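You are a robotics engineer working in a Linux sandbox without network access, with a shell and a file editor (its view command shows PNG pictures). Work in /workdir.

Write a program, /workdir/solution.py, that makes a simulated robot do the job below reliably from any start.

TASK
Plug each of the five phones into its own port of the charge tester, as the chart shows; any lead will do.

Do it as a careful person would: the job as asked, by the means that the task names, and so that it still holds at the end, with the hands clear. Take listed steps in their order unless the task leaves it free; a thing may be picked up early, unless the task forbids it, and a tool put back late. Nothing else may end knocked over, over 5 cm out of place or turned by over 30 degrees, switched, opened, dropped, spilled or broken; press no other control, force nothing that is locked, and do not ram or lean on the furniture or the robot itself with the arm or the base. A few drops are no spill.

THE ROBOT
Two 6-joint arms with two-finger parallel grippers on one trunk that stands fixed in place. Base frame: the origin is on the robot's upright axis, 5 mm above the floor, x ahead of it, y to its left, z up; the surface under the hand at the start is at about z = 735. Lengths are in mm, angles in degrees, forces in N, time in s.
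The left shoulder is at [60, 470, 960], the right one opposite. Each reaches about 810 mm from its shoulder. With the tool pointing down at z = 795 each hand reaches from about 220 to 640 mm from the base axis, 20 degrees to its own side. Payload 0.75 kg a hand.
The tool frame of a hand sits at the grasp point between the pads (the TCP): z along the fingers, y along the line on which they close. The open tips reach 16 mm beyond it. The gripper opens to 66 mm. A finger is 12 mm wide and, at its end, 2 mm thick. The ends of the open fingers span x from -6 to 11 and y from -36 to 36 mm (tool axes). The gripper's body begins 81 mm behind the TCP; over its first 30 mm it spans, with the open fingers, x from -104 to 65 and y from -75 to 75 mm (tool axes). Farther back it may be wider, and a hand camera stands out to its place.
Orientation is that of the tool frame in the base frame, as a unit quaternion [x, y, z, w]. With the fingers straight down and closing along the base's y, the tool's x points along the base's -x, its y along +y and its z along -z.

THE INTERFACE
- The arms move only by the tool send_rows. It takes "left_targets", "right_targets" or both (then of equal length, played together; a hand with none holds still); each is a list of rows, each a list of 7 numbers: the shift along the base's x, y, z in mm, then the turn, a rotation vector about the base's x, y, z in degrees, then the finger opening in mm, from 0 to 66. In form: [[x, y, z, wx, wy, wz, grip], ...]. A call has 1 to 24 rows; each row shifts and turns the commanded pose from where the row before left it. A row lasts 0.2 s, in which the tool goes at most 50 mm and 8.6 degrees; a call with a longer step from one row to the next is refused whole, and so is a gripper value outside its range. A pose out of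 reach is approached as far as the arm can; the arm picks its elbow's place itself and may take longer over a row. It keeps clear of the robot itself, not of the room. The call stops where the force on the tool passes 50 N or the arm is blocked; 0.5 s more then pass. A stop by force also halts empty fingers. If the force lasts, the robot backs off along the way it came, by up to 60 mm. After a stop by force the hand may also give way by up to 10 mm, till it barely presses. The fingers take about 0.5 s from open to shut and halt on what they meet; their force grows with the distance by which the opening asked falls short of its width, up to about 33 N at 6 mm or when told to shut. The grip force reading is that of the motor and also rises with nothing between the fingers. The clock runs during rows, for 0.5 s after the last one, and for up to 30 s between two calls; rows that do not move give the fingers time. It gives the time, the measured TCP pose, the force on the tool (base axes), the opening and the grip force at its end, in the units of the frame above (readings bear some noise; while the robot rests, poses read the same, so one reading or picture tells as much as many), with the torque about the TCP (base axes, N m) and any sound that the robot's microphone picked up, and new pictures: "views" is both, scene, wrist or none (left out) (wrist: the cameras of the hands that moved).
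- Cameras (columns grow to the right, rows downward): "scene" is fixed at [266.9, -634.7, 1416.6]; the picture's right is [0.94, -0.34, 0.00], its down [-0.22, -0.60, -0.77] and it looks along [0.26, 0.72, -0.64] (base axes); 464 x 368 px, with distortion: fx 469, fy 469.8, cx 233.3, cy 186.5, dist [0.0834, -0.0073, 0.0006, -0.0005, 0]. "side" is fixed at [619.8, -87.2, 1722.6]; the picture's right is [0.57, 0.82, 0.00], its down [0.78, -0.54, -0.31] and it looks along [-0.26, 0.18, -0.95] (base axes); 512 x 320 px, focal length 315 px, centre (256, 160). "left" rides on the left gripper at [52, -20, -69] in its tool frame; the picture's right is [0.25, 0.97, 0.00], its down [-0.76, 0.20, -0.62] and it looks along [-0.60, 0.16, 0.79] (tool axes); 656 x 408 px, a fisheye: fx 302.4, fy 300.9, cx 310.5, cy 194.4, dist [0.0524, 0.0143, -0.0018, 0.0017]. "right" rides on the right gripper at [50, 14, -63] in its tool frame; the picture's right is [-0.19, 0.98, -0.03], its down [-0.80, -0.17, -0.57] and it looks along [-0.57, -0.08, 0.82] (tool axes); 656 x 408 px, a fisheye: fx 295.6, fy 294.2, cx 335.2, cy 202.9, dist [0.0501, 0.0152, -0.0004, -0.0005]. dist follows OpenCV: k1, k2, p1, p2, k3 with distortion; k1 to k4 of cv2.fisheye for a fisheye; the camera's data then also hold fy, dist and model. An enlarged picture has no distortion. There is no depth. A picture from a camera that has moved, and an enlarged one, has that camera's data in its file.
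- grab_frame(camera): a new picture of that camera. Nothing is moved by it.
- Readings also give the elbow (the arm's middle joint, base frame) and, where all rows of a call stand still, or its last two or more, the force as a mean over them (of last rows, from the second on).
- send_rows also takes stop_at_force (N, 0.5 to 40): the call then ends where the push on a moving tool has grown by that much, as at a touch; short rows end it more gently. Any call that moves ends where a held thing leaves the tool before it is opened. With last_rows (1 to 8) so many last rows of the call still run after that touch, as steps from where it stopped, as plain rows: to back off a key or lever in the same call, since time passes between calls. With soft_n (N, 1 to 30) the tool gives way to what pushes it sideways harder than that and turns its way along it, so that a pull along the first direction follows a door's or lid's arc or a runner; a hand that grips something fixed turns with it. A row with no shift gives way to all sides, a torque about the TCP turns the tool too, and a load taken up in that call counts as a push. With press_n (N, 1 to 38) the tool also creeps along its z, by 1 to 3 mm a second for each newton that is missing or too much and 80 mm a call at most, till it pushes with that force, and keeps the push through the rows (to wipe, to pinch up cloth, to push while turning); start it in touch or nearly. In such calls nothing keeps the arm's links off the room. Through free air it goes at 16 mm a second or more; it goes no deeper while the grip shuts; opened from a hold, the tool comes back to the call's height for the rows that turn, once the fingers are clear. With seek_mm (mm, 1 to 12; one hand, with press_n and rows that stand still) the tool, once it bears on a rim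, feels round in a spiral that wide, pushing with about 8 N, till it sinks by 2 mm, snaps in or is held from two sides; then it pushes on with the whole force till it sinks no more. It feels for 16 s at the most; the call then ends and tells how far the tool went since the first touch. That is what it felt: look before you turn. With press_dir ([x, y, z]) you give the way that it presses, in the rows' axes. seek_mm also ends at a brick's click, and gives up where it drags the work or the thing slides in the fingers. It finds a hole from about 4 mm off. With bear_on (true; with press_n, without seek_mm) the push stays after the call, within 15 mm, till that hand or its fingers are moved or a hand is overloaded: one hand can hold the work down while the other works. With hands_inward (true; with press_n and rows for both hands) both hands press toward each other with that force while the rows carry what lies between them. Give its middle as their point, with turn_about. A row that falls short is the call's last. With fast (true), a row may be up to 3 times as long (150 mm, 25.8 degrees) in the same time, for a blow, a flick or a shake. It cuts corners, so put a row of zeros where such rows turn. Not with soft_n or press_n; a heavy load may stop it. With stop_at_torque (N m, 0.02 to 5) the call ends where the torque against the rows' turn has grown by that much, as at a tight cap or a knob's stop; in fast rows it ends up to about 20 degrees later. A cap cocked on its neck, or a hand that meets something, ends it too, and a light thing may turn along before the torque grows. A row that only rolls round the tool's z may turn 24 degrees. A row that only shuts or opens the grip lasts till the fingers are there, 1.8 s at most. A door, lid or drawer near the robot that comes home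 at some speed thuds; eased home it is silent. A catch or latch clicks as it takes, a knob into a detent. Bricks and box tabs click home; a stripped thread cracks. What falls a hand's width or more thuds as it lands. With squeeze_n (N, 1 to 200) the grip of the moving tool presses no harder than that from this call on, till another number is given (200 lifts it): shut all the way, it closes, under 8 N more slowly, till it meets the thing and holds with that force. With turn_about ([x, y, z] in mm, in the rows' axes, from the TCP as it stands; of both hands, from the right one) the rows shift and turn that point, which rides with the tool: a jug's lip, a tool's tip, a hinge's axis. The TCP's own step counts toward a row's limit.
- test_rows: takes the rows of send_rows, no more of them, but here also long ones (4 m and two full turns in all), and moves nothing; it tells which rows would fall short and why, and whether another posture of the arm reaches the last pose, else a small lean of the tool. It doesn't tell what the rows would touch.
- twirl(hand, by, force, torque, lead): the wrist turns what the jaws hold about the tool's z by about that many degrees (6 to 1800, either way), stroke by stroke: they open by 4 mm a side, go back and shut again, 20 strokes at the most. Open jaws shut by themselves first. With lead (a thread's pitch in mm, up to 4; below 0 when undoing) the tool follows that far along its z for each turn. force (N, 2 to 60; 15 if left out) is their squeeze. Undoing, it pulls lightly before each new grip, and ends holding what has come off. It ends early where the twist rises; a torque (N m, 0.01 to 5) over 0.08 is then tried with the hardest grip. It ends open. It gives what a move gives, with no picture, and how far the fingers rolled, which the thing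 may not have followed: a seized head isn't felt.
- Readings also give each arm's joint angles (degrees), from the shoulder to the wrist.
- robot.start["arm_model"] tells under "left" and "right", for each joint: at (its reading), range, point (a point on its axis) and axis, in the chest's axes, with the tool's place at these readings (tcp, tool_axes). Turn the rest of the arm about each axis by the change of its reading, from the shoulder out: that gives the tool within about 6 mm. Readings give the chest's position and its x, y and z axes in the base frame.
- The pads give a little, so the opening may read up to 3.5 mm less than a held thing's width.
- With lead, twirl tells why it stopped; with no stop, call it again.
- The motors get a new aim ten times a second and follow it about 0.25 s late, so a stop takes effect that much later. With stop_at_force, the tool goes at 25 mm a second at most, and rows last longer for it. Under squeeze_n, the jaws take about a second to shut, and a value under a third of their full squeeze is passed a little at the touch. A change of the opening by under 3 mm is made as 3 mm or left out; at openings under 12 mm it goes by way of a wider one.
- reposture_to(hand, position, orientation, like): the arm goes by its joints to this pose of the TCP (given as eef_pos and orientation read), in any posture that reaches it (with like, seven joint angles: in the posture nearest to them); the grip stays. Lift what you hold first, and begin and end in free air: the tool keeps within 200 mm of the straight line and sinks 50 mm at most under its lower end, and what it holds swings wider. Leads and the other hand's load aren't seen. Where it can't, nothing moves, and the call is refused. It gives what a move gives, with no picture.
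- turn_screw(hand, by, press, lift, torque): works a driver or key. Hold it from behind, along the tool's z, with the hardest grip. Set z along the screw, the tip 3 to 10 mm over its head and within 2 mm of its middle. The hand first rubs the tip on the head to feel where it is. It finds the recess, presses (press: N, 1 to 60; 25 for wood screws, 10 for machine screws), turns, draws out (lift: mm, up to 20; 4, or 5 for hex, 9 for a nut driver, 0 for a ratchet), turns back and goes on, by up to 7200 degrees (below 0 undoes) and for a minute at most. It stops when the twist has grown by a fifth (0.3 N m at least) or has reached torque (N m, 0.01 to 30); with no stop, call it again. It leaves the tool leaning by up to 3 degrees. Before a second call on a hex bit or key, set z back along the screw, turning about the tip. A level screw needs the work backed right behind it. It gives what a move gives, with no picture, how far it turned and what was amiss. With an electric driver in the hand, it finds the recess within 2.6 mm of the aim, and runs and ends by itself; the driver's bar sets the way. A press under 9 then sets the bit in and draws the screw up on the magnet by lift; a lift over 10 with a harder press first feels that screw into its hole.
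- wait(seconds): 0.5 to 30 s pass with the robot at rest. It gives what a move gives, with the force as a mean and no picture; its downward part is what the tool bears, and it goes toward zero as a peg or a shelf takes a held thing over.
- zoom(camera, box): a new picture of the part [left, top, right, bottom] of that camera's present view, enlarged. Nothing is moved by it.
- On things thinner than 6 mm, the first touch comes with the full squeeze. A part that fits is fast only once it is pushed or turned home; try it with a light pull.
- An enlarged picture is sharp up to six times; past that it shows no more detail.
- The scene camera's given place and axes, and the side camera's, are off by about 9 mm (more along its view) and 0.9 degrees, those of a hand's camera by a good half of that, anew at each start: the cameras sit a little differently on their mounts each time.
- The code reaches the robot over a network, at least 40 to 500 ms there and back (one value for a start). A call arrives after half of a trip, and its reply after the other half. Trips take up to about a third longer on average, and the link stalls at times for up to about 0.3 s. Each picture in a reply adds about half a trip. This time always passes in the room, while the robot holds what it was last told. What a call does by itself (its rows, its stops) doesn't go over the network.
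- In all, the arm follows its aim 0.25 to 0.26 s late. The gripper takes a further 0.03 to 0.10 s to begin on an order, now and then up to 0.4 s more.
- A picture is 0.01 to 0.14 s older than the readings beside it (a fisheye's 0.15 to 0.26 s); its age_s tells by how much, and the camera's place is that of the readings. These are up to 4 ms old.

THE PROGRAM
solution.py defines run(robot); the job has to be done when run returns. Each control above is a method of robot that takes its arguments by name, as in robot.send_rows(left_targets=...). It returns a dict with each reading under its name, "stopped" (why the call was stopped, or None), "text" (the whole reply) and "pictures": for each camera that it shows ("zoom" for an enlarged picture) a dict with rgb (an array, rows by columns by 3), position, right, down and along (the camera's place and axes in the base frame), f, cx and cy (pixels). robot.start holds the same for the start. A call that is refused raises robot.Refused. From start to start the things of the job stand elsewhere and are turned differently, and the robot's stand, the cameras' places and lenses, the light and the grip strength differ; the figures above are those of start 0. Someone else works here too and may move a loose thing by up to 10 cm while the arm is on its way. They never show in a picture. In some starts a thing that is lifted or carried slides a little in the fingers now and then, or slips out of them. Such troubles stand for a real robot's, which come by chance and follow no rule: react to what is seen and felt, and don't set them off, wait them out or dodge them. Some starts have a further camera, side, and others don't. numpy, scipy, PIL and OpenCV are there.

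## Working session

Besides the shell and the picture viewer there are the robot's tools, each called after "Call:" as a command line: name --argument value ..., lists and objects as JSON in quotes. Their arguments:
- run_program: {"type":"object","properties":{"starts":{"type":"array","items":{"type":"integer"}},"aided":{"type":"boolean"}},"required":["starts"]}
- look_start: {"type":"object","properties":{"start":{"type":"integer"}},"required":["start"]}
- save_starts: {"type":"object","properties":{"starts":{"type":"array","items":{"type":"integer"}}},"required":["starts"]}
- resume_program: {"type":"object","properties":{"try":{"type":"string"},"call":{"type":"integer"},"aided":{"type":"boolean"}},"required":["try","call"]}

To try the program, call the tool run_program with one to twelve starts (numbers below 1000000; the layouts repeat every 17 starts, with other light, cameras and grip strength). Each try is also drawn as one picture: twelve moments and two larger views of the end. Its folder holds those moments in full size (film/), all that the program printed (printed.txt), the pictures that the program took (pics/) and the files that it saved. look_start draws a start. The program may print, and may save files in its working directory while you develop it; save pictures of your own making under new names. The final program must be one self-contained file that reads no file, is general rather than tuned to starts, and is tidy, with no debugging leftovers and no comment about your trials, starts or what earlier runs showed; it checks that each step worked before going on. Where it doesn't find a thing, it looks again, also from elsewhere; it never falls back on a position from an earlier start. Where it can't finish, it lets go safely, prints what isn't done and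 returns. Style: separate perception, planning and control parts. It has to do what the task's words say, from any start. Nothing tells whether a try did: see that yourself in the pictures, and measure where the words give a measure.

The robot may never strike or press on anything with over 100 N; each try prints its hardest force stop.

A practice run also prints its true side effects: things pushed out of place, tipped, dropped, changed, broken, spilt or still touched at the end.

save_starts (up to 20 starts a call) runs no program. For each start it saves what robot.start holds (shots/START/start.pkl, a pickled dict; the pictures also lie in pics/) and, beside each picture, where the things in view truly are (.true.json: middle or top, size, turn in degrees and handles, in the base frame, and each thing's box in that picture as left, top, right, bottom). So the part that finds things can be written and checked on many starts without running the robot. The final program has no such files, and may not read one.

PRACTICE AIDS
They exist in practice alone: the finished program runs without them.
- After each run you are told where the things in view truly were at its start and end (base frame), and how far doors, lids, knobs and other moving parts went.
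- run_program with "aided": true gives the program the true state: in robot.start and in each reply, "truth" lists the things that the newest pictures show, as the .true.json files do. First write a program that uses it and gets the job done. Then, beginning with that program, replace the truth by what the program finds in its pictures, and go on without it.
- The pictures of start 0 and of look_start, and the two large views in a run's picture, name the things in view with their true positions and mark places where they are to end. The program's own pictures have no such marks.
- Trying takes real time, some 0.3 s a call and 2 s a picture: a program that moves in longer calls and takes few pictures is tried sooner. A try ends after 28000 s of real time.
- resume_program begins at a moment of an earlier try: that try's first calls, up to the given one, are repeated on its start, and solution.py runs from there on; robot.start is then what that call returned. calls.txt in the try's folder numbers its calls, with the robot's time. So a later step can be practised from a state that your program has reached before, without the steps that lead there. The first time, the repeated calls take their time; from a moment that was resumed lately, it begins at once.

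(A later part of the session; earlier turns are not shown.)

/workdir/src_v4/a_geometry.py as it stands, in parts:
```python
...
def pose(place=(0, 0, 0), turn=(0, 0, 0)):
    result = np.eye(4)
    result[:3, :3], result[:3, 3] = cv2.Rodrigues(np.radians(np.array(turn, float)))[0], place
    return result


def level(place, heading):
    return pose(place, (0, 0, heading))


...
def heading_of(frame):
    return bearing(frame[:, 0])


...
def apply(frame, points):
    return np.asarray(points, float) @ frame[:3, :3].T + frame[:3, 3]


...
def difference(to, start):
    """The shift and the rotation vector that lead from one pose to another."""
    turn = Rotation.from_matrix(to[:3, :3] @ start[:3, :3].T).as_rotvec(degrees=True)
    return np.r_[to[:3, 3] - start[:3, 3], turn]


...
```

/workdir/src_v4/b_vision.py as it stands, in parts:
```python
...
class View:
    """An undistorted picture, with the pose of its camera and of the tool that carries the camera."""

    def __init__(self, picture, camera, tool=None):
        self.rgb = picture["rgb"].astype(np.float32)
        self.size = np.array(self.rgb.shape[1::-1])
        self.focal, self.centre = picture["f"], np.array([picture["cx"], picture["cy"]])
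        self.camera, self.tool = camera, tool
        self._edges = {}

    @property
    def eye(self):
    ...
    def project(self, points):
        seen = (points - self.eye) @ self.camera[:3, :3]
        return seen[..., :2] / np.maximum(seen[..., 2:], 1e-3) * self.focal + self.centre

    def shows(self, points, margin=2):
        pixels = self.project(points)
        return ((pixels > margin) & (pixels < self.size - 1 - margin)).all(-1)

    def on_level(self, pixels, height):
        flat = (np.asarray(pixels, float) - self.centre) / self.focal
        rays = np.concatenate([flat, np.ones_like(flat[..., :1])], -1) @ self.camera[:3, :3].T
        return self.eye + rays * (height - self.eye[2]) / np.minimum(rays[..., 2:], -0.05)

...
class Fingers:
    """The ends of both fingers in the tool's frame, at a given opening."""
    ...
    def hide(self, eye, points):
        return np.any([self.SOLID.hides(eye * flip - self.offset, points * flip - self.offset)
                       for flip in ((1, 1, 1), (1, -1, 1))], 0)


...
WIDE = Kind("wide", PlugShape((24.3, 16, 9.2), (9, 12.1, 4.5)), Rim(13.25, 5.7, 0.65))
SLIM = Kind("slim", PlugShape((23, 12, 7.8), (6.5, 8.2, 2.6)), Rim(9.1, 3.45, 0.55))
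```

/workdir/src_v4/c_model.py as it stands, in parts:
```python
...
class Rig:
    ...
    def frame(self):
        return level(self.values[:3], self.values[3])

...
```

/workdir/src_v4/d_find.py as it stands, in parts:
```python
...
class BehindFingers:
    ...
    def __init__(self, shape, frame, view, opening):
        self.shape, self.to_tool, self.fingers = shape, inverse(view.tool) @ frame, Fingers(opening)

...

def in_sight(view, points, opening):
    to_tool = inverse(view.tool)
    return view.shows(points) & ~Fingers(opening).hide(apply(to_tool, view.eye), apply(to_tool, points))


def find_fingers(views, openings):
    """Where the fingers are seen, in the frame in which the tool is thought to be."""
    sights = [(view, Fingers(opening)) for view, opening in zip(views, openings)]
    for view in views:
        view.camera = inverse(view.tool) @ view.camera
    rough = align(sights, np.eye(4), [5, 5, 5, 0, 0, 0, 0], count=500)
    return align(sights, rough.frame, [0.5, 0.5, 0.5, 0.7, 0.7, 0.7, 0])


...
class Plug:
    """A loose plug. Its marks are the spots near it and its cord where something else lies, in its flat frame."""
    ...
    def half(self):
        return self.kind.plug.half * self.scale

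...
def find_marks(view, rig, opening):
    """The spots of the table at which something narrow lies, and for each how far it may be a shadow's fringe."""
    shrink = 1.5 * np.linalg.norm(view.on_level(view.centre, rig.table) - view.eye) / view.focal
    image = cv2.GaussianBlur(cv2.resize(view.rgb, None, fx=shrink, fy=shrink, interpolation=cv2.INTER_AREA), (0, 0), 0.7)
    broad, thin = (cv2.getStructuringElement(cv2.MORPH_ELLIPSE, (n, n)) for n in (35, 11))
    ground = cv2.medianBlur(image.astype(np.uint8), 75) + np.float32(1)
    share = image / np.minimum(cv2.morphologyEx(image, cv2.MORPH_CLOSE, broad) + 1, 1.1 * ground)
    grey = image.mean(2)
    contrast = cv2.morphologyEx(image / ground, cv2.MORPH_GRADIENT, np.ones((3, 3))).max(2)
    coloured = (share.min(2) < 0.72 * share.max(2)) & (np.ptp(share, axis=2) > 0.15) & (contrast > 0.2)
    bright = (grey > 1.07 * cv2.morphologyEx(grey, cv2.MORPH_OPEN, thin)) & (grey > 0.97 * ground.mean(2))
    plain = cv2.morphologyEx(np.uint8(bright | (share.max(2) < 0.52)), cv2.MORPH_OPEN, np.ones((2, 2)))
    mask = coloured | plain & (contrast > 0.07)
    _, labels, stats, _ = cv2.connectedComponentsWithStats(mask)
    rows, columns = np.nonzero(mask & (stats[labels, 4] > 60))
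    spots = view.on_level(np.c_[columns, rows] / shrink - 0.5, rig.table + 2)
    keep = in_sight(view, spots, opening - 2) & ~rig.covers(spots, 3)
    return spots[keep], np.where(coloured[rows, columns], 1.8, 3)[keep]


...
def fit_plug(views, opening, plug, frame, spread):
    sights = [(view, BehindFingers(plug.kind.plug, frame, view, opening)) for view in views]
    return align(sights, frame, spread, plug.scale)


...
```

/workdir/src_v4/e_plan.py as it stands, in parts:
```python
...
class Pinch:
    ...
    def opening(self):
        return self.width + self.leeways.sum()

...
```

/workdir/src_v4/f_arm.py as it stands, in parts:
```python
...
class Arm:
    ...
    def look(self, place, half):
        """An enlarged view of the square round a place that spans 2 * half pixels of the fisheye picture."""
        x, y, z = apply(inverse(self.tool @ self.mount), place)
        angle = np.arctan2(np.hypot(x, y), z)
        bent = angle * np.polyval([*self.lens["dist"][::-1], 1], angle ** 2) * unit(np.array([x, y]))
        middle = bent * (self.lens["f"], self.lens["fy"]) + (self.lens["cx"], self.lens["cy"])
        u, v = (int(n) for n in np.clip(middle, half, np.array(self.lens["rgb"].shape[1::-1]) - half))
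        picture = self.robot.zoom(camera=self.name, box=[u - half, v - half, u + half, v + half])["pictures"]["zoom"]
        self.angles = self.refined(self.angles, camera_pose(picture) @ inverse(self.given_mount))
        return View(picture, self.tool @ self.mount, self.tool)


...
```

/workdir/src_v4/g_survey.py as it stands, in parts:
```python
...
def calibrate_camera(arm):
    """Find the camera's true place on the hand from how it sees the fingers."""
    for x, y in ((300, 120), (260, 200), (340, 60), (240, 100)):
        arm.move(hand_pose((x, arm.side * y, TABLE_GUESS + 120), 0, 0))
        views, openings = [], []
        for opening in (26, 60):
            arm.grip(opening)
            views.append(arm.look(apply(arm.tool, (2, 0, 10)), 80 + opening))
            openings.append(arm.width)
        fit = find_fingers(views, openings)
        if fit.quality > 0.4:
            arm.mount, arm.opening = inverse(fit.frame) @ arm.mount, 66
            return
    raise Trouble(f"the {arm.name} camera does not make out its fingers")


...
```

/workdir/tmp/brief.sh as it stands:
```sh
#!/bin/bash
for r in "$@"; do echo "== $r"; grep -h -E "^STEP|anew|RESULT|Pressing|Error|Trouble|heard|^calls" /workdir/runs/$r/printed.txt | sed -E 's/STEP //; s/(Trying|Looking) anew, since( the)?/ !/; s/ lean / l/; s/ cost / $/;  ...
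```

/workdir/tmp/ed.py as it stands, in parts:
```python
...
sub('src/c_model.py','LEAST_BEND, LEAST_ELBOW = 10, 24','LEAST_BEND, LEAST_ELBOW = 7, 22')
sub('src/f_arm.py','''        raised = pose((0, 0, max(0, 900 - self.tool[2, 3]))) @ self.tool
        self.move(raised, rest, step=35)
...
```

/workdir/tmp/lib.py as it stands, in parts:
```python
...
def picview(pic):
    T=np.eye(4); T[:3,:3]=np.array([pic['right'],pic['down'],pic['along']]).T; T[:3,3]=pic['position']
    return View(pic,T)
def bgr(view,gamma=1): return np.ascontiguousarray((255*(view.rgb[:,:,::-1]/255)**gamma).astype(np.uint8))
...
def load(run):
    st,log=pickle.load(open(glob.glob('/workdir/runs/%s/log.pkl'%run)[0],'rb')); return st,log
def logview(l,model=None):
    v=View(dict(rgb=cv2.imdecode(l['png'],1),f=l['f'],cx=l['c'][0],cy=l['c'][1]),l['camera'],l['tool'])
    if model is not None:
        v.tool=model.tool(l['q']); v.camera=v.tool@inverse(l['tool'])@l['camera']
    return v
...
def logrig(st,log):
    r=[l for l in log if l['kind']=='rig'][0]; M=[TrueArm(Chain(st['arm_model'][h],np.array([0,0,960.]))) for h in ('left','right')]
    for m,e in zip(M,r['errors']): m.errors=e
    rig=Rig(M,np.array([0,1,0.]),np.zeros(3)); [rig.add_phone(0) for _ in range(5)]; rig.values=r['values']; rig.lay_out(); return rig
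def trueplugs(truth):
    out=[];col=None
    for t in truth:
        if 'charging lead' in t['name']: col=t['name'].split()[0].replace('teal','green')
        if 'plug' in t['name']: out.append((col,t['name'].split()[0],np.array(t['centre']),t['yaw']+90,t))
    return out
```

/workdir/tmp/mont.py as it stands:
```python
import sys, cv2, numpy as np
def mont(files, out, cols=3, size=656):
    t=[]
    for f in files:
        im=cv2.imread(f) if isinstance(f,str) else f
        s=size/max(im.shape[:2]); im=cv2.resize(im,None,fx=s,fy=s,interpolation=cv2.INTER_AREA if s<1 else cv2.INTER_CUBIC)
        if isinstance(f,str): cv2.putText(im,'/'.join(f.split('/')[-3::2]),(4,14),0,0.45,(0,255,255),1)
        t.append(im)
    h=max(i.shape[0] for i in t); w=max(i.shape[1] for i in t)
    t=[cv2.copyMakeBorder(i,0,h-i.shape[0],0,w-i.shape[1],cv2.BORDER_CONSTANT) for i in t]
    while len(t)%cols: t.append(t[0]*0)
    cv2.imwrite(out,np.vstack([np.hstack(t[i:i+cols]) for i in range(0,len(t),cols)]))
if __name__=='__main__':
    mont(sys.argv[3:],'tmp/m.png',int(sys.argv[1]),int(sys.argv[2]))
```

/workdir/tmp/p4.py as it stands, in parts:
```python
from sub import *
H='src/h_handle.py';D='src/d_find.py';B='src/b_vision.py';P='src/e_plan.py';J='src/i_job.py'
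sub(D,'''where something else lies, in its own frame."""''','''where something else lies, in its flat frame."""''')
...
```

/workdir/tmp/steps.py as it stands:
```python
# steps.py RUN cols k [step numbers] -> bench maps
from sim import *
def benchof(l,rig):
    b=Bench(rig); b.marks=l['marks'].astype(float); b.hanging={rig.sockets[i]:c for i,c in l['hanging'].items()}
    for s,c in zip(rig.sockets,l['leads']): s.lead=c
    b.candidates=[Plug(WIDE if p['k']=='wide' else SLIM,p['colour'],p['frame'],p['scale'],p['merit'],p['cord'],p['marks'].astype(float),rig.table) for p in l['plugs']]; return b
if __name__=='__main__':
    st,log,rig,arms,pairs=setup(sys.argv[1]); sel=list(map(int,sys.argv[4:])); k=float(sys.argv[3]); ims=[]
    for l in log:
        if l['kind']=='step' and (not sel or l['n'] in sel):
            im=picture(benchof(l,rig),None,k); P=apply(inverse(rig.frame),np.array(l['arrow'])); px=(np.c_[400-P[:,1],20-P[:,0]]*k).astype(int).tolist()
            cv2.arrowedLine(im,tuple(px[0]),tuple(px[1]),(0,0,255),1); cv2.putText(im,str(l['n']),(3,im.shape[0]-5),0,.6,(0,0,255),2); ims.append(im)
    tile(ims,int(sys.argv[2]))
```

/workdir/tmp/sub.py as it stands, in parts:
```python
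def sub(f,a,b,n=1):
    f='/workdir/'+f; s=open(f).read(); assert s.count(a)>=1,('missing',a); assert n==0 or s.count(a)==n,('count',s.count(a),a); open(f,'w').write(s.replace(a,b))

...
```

```bash
cd /workdir/tmp && W=70 ./brief.sh 021_start116 | sed -n '25,42p'; python3 steps.py 021_start116 2 1.2 20 24
```

```text
19 v149 white-w.45! (-107,-3,-87) l cord@-104 l25 $16.4>(-97,55,-114)
20 v153 blue-w.54! (-70,313,51) l body@0 l0 $2.8>(-119,344,52)
21 v156 blue-w.64 (-105,343,83) l b l40 $2.4>p1
22 v169 white-w.54! (-53,74,-69) l cord@-98 l12 $15.3>(-85,141,-53)
 ! fingers closed to 0.0 mm on the white wide plug.
23 v171 white-w.50! (-78,69,-85) l cord@-79 l0 $16.5>(-97,129,-52)
 ! fingers closed to 0.0 mm on the white wide plug.
24 v186 white-w.40 (-89,65,-99) l cord@-83 l12 $19.9>(-100,126,-66)
25 v187 white-w.51 (-87,90,-83) l cord@-67 l38 $15.4>(-119,145,-46)
26 v190 white-w.53 (-62,183,-36) l body@0 l22 $10.6>(-92,20,-49)
27 v193 white-w.52 (-99,33,-81) r b l0 $13.0>(-78,20,-57)
28 v196 white-w.53 (-83,21,-73) l b l22 $15.3>(-64,20,-50)
29 v199 white-w.48 (-72,21,-69) r b l0 $18.3>(-92,20,-58)
30 v202 white-w.49 (-97,22,-85) r body@-7 l10 $18.3>(-78,20,-59)
31 v205 white-w.51 (-81,21,-75) l b l22 $23.5>(-64,20,-51)
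32 v208 white-w.47 (-68,20,-69) r b l0 $20.9>(-92,20,-58)
33 v211 white-w.50 (-96,23,-82) r body@-7 l10 $23.5>(-64,20,-54)
34 v215 white-w.47 (-70,18,-71) l cord@-121 l0 $28.3>(-75,37,-60)
```

View /workdir/tmp/m.png

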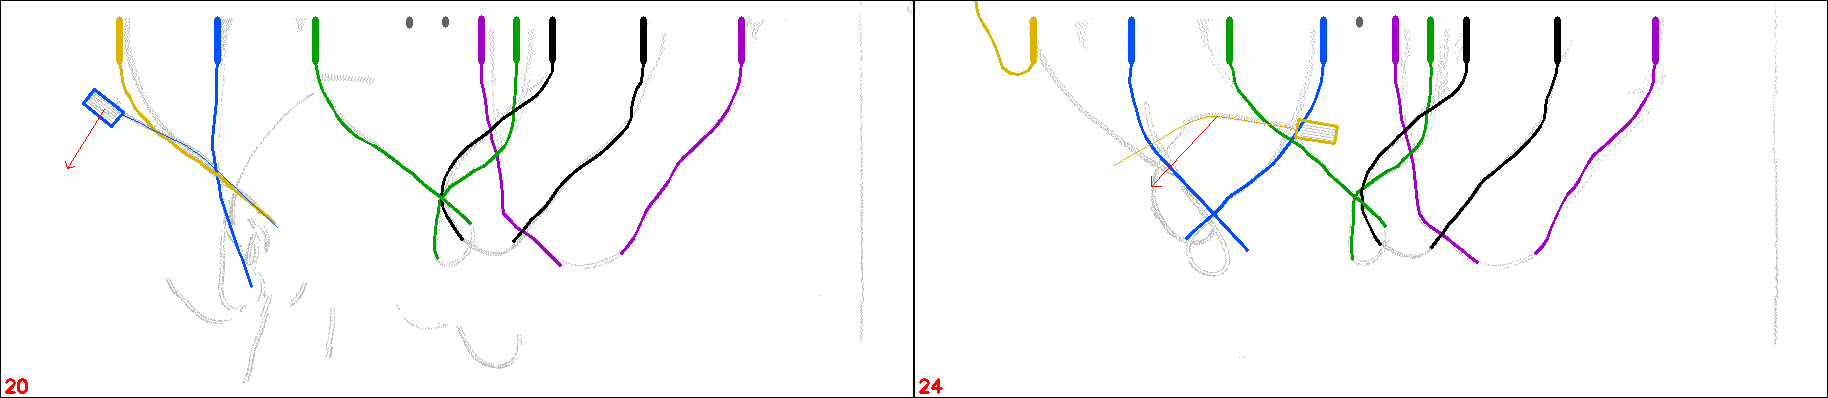

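```bash
cd /workdir/tmp && cat > t64.py <<'E'
# collect first landing views with their top view and the truth
from lib import *
out=[]
for f in sorted(glob.glob('/workdir/runs/01[789]_*/log.pkl')+glob.glob('/workdir/runs/02[01]_*/log.pkl')):
    st,log=pickle.load(open(f,'rb'))
    if not any(l['kind']=='rig' for l in log): continue
    rig=logrig(st,log); V=[l for l in log if l['kind']=='view']; tops=[l for l in log if l['kind']=='fit' and l['what']=='top']
    for l in log:
        if l['kind']=='fit' and l['what']=='lying' and 'prior' in l:
            t=[t for t in tops if np.allclose(t['frame'],l['prior'])]
            if not t: continue
            T=[p for p in trueplugs(V[l['view']]['truth']) if np.linalg.norm(p[2]-l['prior'][:3,3])<45]
            if not T: continue
            p=min(T,key=lambda p:np.linalg.norm(p[2]-l['prior'][:3,3]))
            out.append(dict(run=f.split('/')[3],l=l,top=V[t[0]['view']],near=V[l['view']],merit=t[0]['merit'],true=p,table=rig.table))
odd=[o for o in out if o['l']['q']<0.45 or o['true'][2][2]-o['table']>8]
print(len(out),len(odd),np.percentile([o['l']['q'] for o in out],[5,10,25,50]))
pickle.dump(odd,open('odd.pkl','wb'))
print(odd[0]['true'])
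print(collections.Counter((o['l']['q']<0.33,o['true'][2][2]-o['table']>8) for o in odd))
E
python3 t64.py
```

```text
575 47 [0.39 0.52 0.62 0.68]
('purple', 'wide', array([471.,  85., 750.]), 2.0, {'name': 'wide lead plug', 'centre': [471.0, 85.0, 750.0], 'size': [16.0, 9.0, 42.0], 'yaw': -88.0, 'tilt': 89, 'foot_top_z': [741.0, 758.0]})
Counter({(np.False_, np.True_): 17, (np.True_, np.True_): 15, (np.False_, np.False_): 12, (np.True_, np.False_): 3})
```

```bash
cd /workdir/tmp && cat > p1.py <<'E'
from sub import *
import re
sub('src/b_vision.py','''    """An undistorted picture, with the pose of its camera and of the tool that carries the camera."""

    def __init__(self, picture, camera, tool=None):''','''    """An undistorted picture, with the pose of its camera and the pose and opening of the hand that carries it."""

    def __init__(self, picture, camera, tool, opening):''')
sub('src/b_vision.py','self.camera, self.tool = camera, tool\n','self.camera, self.tool, self.opening = camera, tool, opening\n')
sub('src/f_arm.py','View(picture, self.tool @ self.mount, self.tool)','View(picture, self.tool @ self.mount, self.tool, self.width)')
f='/workdir/src/d_find.py'; s=open(f).read()
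s=s.replace('''def find_fingers(views, openings):''','def find_fingers(views):').replace('[(view, Fingers(opening)) for view, opening in zip(views, openings)]','[(view, Fingers(view.opening)) for view in views]')
s=s.replace('def in_sight(view, points, opening):','def in_sight(view, points, margin=0):').replace('''    return view.shows(points) & ~Fingers(opening).hide(apply(to_tool, view.eye), apply(to_tool, points))''','''    hidden = Fingers(view.opening - 2 * margin).hide(apply(to_tool, view.eye), apply(to_tool, points))
    return view.shows(points) & ~hidden''').replace('in_sight(view, spots, opening - 2)','in_sight(view, spots, 1)').replace('Fingers(opening)','Fingers(view.opening)')
s=re.sub(r', opening(?=[,)])','',s); open(f,'w').write(s)
for n in ('g_survey','h_handle','i_job'):
    f='/workdir/src/%s.py'%n; s=open(f).read(); s=re.sub(r', (self\.)?arm\.width(?=,)','',s); open(f,'w').write(s)
sub('src/g_survey.py','views, openings = [], []','views = []'); sub('src/g_survey.py','            openings.append(arm.width)\n',''); sub('src/g_survey.py','find_fingers(views, openings)','find_fingers(views)')
f='/workdir/dev/debug.py'; s=open(f).read(); s=re.sub(r', opening(?=[,)])','',s); open(f,'w').write(s)
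sub('tmp/lib.py',"l['camera'],l['tool'])","l['camera'],l['tool'],l['width'])"); sub('tmp/lib.py','return View(pic,T)','return View(pic,T,None,66)')
E
python3 p1.py && diff <(cat ../src_v4/[d-i]*.py) <(cat ../src/[d-i]*.py) | grep '^>' | grep -E "arm|opening" | cut -c1-150
cat > t65.py <<'E'
from lib import *
odd=pickle.load(open('odd.pkl','rb')); R=[]
for n,o in enumerate(odd):
    l=o['l']; K=WIDE if l['k']=='wide' else SLIM; plug=Plug(K,l['col'],l['prior'],l['scale'],table=o['table']); top,near=logview(o['top']),logview(o['near']); t=time.time(); fits=[]
    for height, roll, pitch in itertools.product((2, 9, 17, 25), (0, -35, 35), (0, -22, 22, 45)):
        place = top.on_level(top.project(plug.place), plug.table + plug.half[2] + height)
        guess = level(place, heading_of(plug.frame)) @ pose(turn=(0, pitch, 0)) @ pose(turn=(roll, 0, 0))
        fits.append(fit_plug([top,near], plug, guess, [2.5, 2.5, 3, 12, 9, 5, 0]))
    fits.sort(key=lambda f:-f.quality); f=fits[0]; T=o['true']; c=apply(f.frame,(0.5 if K is WIDE else -0.7,0,0))
    k=sum(np.linalg.norm(difference(g.frame,f.frame)/(1,1,1,3,3,3))<2.5 for g in fits)
    print(n,o['run'][1:3],o['run'][9:],l['view'],l['k'][0],T[1][0],'old %.2f e%.0f'%(l['q'],np.linalg.norm(l['frame'][:3,3]-T[2])),'new %.2f e%.0f x%d'%(f.quality,np.linalg.norm(c-T[2]),k),'z %.0f pitch %.0f/%d roll %.0f'%(f.place[2]-o['table'],-np.degrees(np.arcsin(f.frame[2,0])),abs(90-T[4]['tilt']),np.degrees(np.arcsin(f.frame[2,1]))),flush=True); R.append(f.frame)
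print(time.time()-t); pickle.dump(R,open('oddfit.pkl','wb'))
E
timeout 570 python3 t65.py
```

```text
>         self.shape, self.to_tool, self.fingers = shape, inverse(view.tool) @ frame, Fingers(view.opening)
>     hidden = Fingers(view.opening - 2 * margin).hide(apply(to_tool, view.eye), apply(to_tool, points))
>     sights = [(view, Fingers(view.opening)) for view in views]
>         self.bench.take_in(look_down(arm, place, height, 120), place, missing)
0 17 52 185 w w old 0.68 e3 new 0.68 e3 x10 z 7 pitch 0/1 roll -32
1 17 52 189 w w old 0.68 e3 new 0.66 e3 x10 z 7 pitch 0/1 roll -34
2 17 56 110 w w old 0.45 e7 new 0.51 e6 x7 z 5 pitch 1/0 roll 1
3 17 65 112 s s old 0.41 e3 new 0.47 e6 x8 z 10 pitch 21/22 roll -9
4 17 65 116 s s old 0.43 e3 new 0.52 e5 x12 z 9 pitch 18/18 roll -18
5 19 76 114 s s old 0.41 e4 new 0.45 e5 x5 z 5 pitch -1/0 roll 1
6 20 100 154 w w old 0.37 e7 new 0.58 e5 x10 z 12 pitch 27/27 roll 1
7 20 100 156 w w old 0.47 e10 new 0.58 e5 x12 z 11 pitch 28/27 roll 1
8 20 92 159 s s old 0.58 e9 new 0.60 e5 x5 z 8 pitch -4/15 roll -1
9 20 94 103 w w old 0.45 e11 new 0.54 e4 x9 z 11 pitch -3/6 roll -10
10 20 94 106 s s old 0.45 e4 new 0.44 e4 x2 z 2 pitch -4/5 roll 4
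11 20 94 195 s s old 0.50 e9 new 0.62 e4 x5 z 10 pitch 13/11 roll -52
12 20 97 86 s s old 0.33 e10 new 0.40 e8 x7 z 10 pitch 31/0 roll -3
13 20 97 98 s s old 0.33 e10 new 0.41 e9 x7 z 14 pitch 29/0 roll -4
14 20 97 106 s s old 0.34 e8 new 0.38 e7 x3 z 9 pitch 29/0 roll -4
15 20 98 143 s s old 0.38 e7 new 0.50 e6 x9 z 10 pitch 32/31 roll 2
16 20 98 147 s s old 0.39 e7 new 0.50 e6 x9 z 10 pitch 33/31 roll 0
17 20 98 151 w w old 0.24 e6 new 0.55 e6 x4 z 13 pitch 27/25 roll 18
18 20 98 174 s w old 0.32 e6 new 0.34 e30 x1 z 34 pitch 13/28 roll 5
19 20 98 185 w w old 0.43 e7 new 0.56 e6 x14 z 13 pitch 29/28 roll 6
20 20 98 195 s s old 0.36 e5 new 0.53 e7 x7 z 9 pitch 24/23 roll -17
21 20 98 198 s s old 0.34 e6 new 0.60 e6 x9 z 9 pitch 24/23 roll -18
22 20 98 201 s s old 0.34 e6 new 0.56 e6 x8 z 9 pitch 24/23 roll -19
23 20 98 205 s s old 0.31 e5 new 0.43 e6 x5 z 10 pitch 27/26 roll -21
24 21 116 124 w w old 0.26 e2 new 0.65 e4 x5 z 9 pitch 8/8 roll 57
25 21 116 126 w w old 0.26 e2 new 0.64 e4 x5 z 9 pitch 9/8 roll 57
26 21 117 100 w w old 0.64 e5 new 0.63 e5 x11 z 8 pitch 13/12 roll 0
27 21 117 129 w w old 0.32 e9 new 0.65 e5 x10 z 11 pitch 27/26 roll 11
28 21 117 134 w w old 0.37 e8 new 0.63 e5 x11 z 11 pitch 26/25 roll 4
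29 21 117 142 w w old 0.48 e7 new 0.61 e5 x8 z 9 pitch 15/14 roll -9
30 21 117 167 s s old 0.23 e32 new 0.55 e5 x4 z 36 pitch -9/7 roll 4
31 21 117 169 s s old 0.24 e32 new 0.55 e5 x7 z 35 pitch -6/7 roll 2
32 21 117 171 s s old 0.29 e32 new 0.53 e4 x5 z 35 pitch -8/7 roll 2
33 21 117 174 s s old 0.35 e23 new 0.51 e4 x2 z 35 pitch -11/7 roll -0
34 21 117 176 s s old 0.17 e32 new 0.55 e5 x6 z 34 pitch -8/7 roll -4
35 21 117 178 s s old 0.20 e32 new 0.49 e5 x5 z 35 pitch -7/7 roll 3
36 21 117 180 s s old 0.24 e32 new 0.54 e4 x6 z 34 pitch -8/7 roll -2
37 21 117 184 s s old 0.31 e29 new 0.37 e12 x2 z 32 pitch 54/7 roll 9
38 21 117 196 s s old 0.26 e39 new 0.47 e4 x2 z 33 pitch -10/7 roll 3
39 21 117 199 s s old 0.26 e40 new 0.45 e4 x2 z 34 pitch -11/7 roll 2
40 21 117 203 s s old 0.36 e25 new 0.40 e17 x2 z 26 pitch 48/7 roll 2
41 21 117 207 s s old 0.21 e39 new 0.40 e3 x1 z 33 pitch -6/7 roll 4
42 21 117 213 s s old 0.38 e16 new 0.49 e5 x7 z 18 pitch -12/16 roll 2
43 21 117 215 s s old 0.32 e16 new 0.48 e5 x7 z 19 pitch -12/16 roll 3
44 21 117 217 s s old 0.53 e15 new 0.53 e5 x6 z 18 pitch -13/16 roll 7
45 21 117 222 s s old 0.43 e8 new 0.47 e5 x9 z 18 pitch -17/18 roll -1
46 21 117 225 s s old 0.50 e12 new 0.46 e4 x10 z 18 pitch -17/18 roll -5
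2.347048044204712
```

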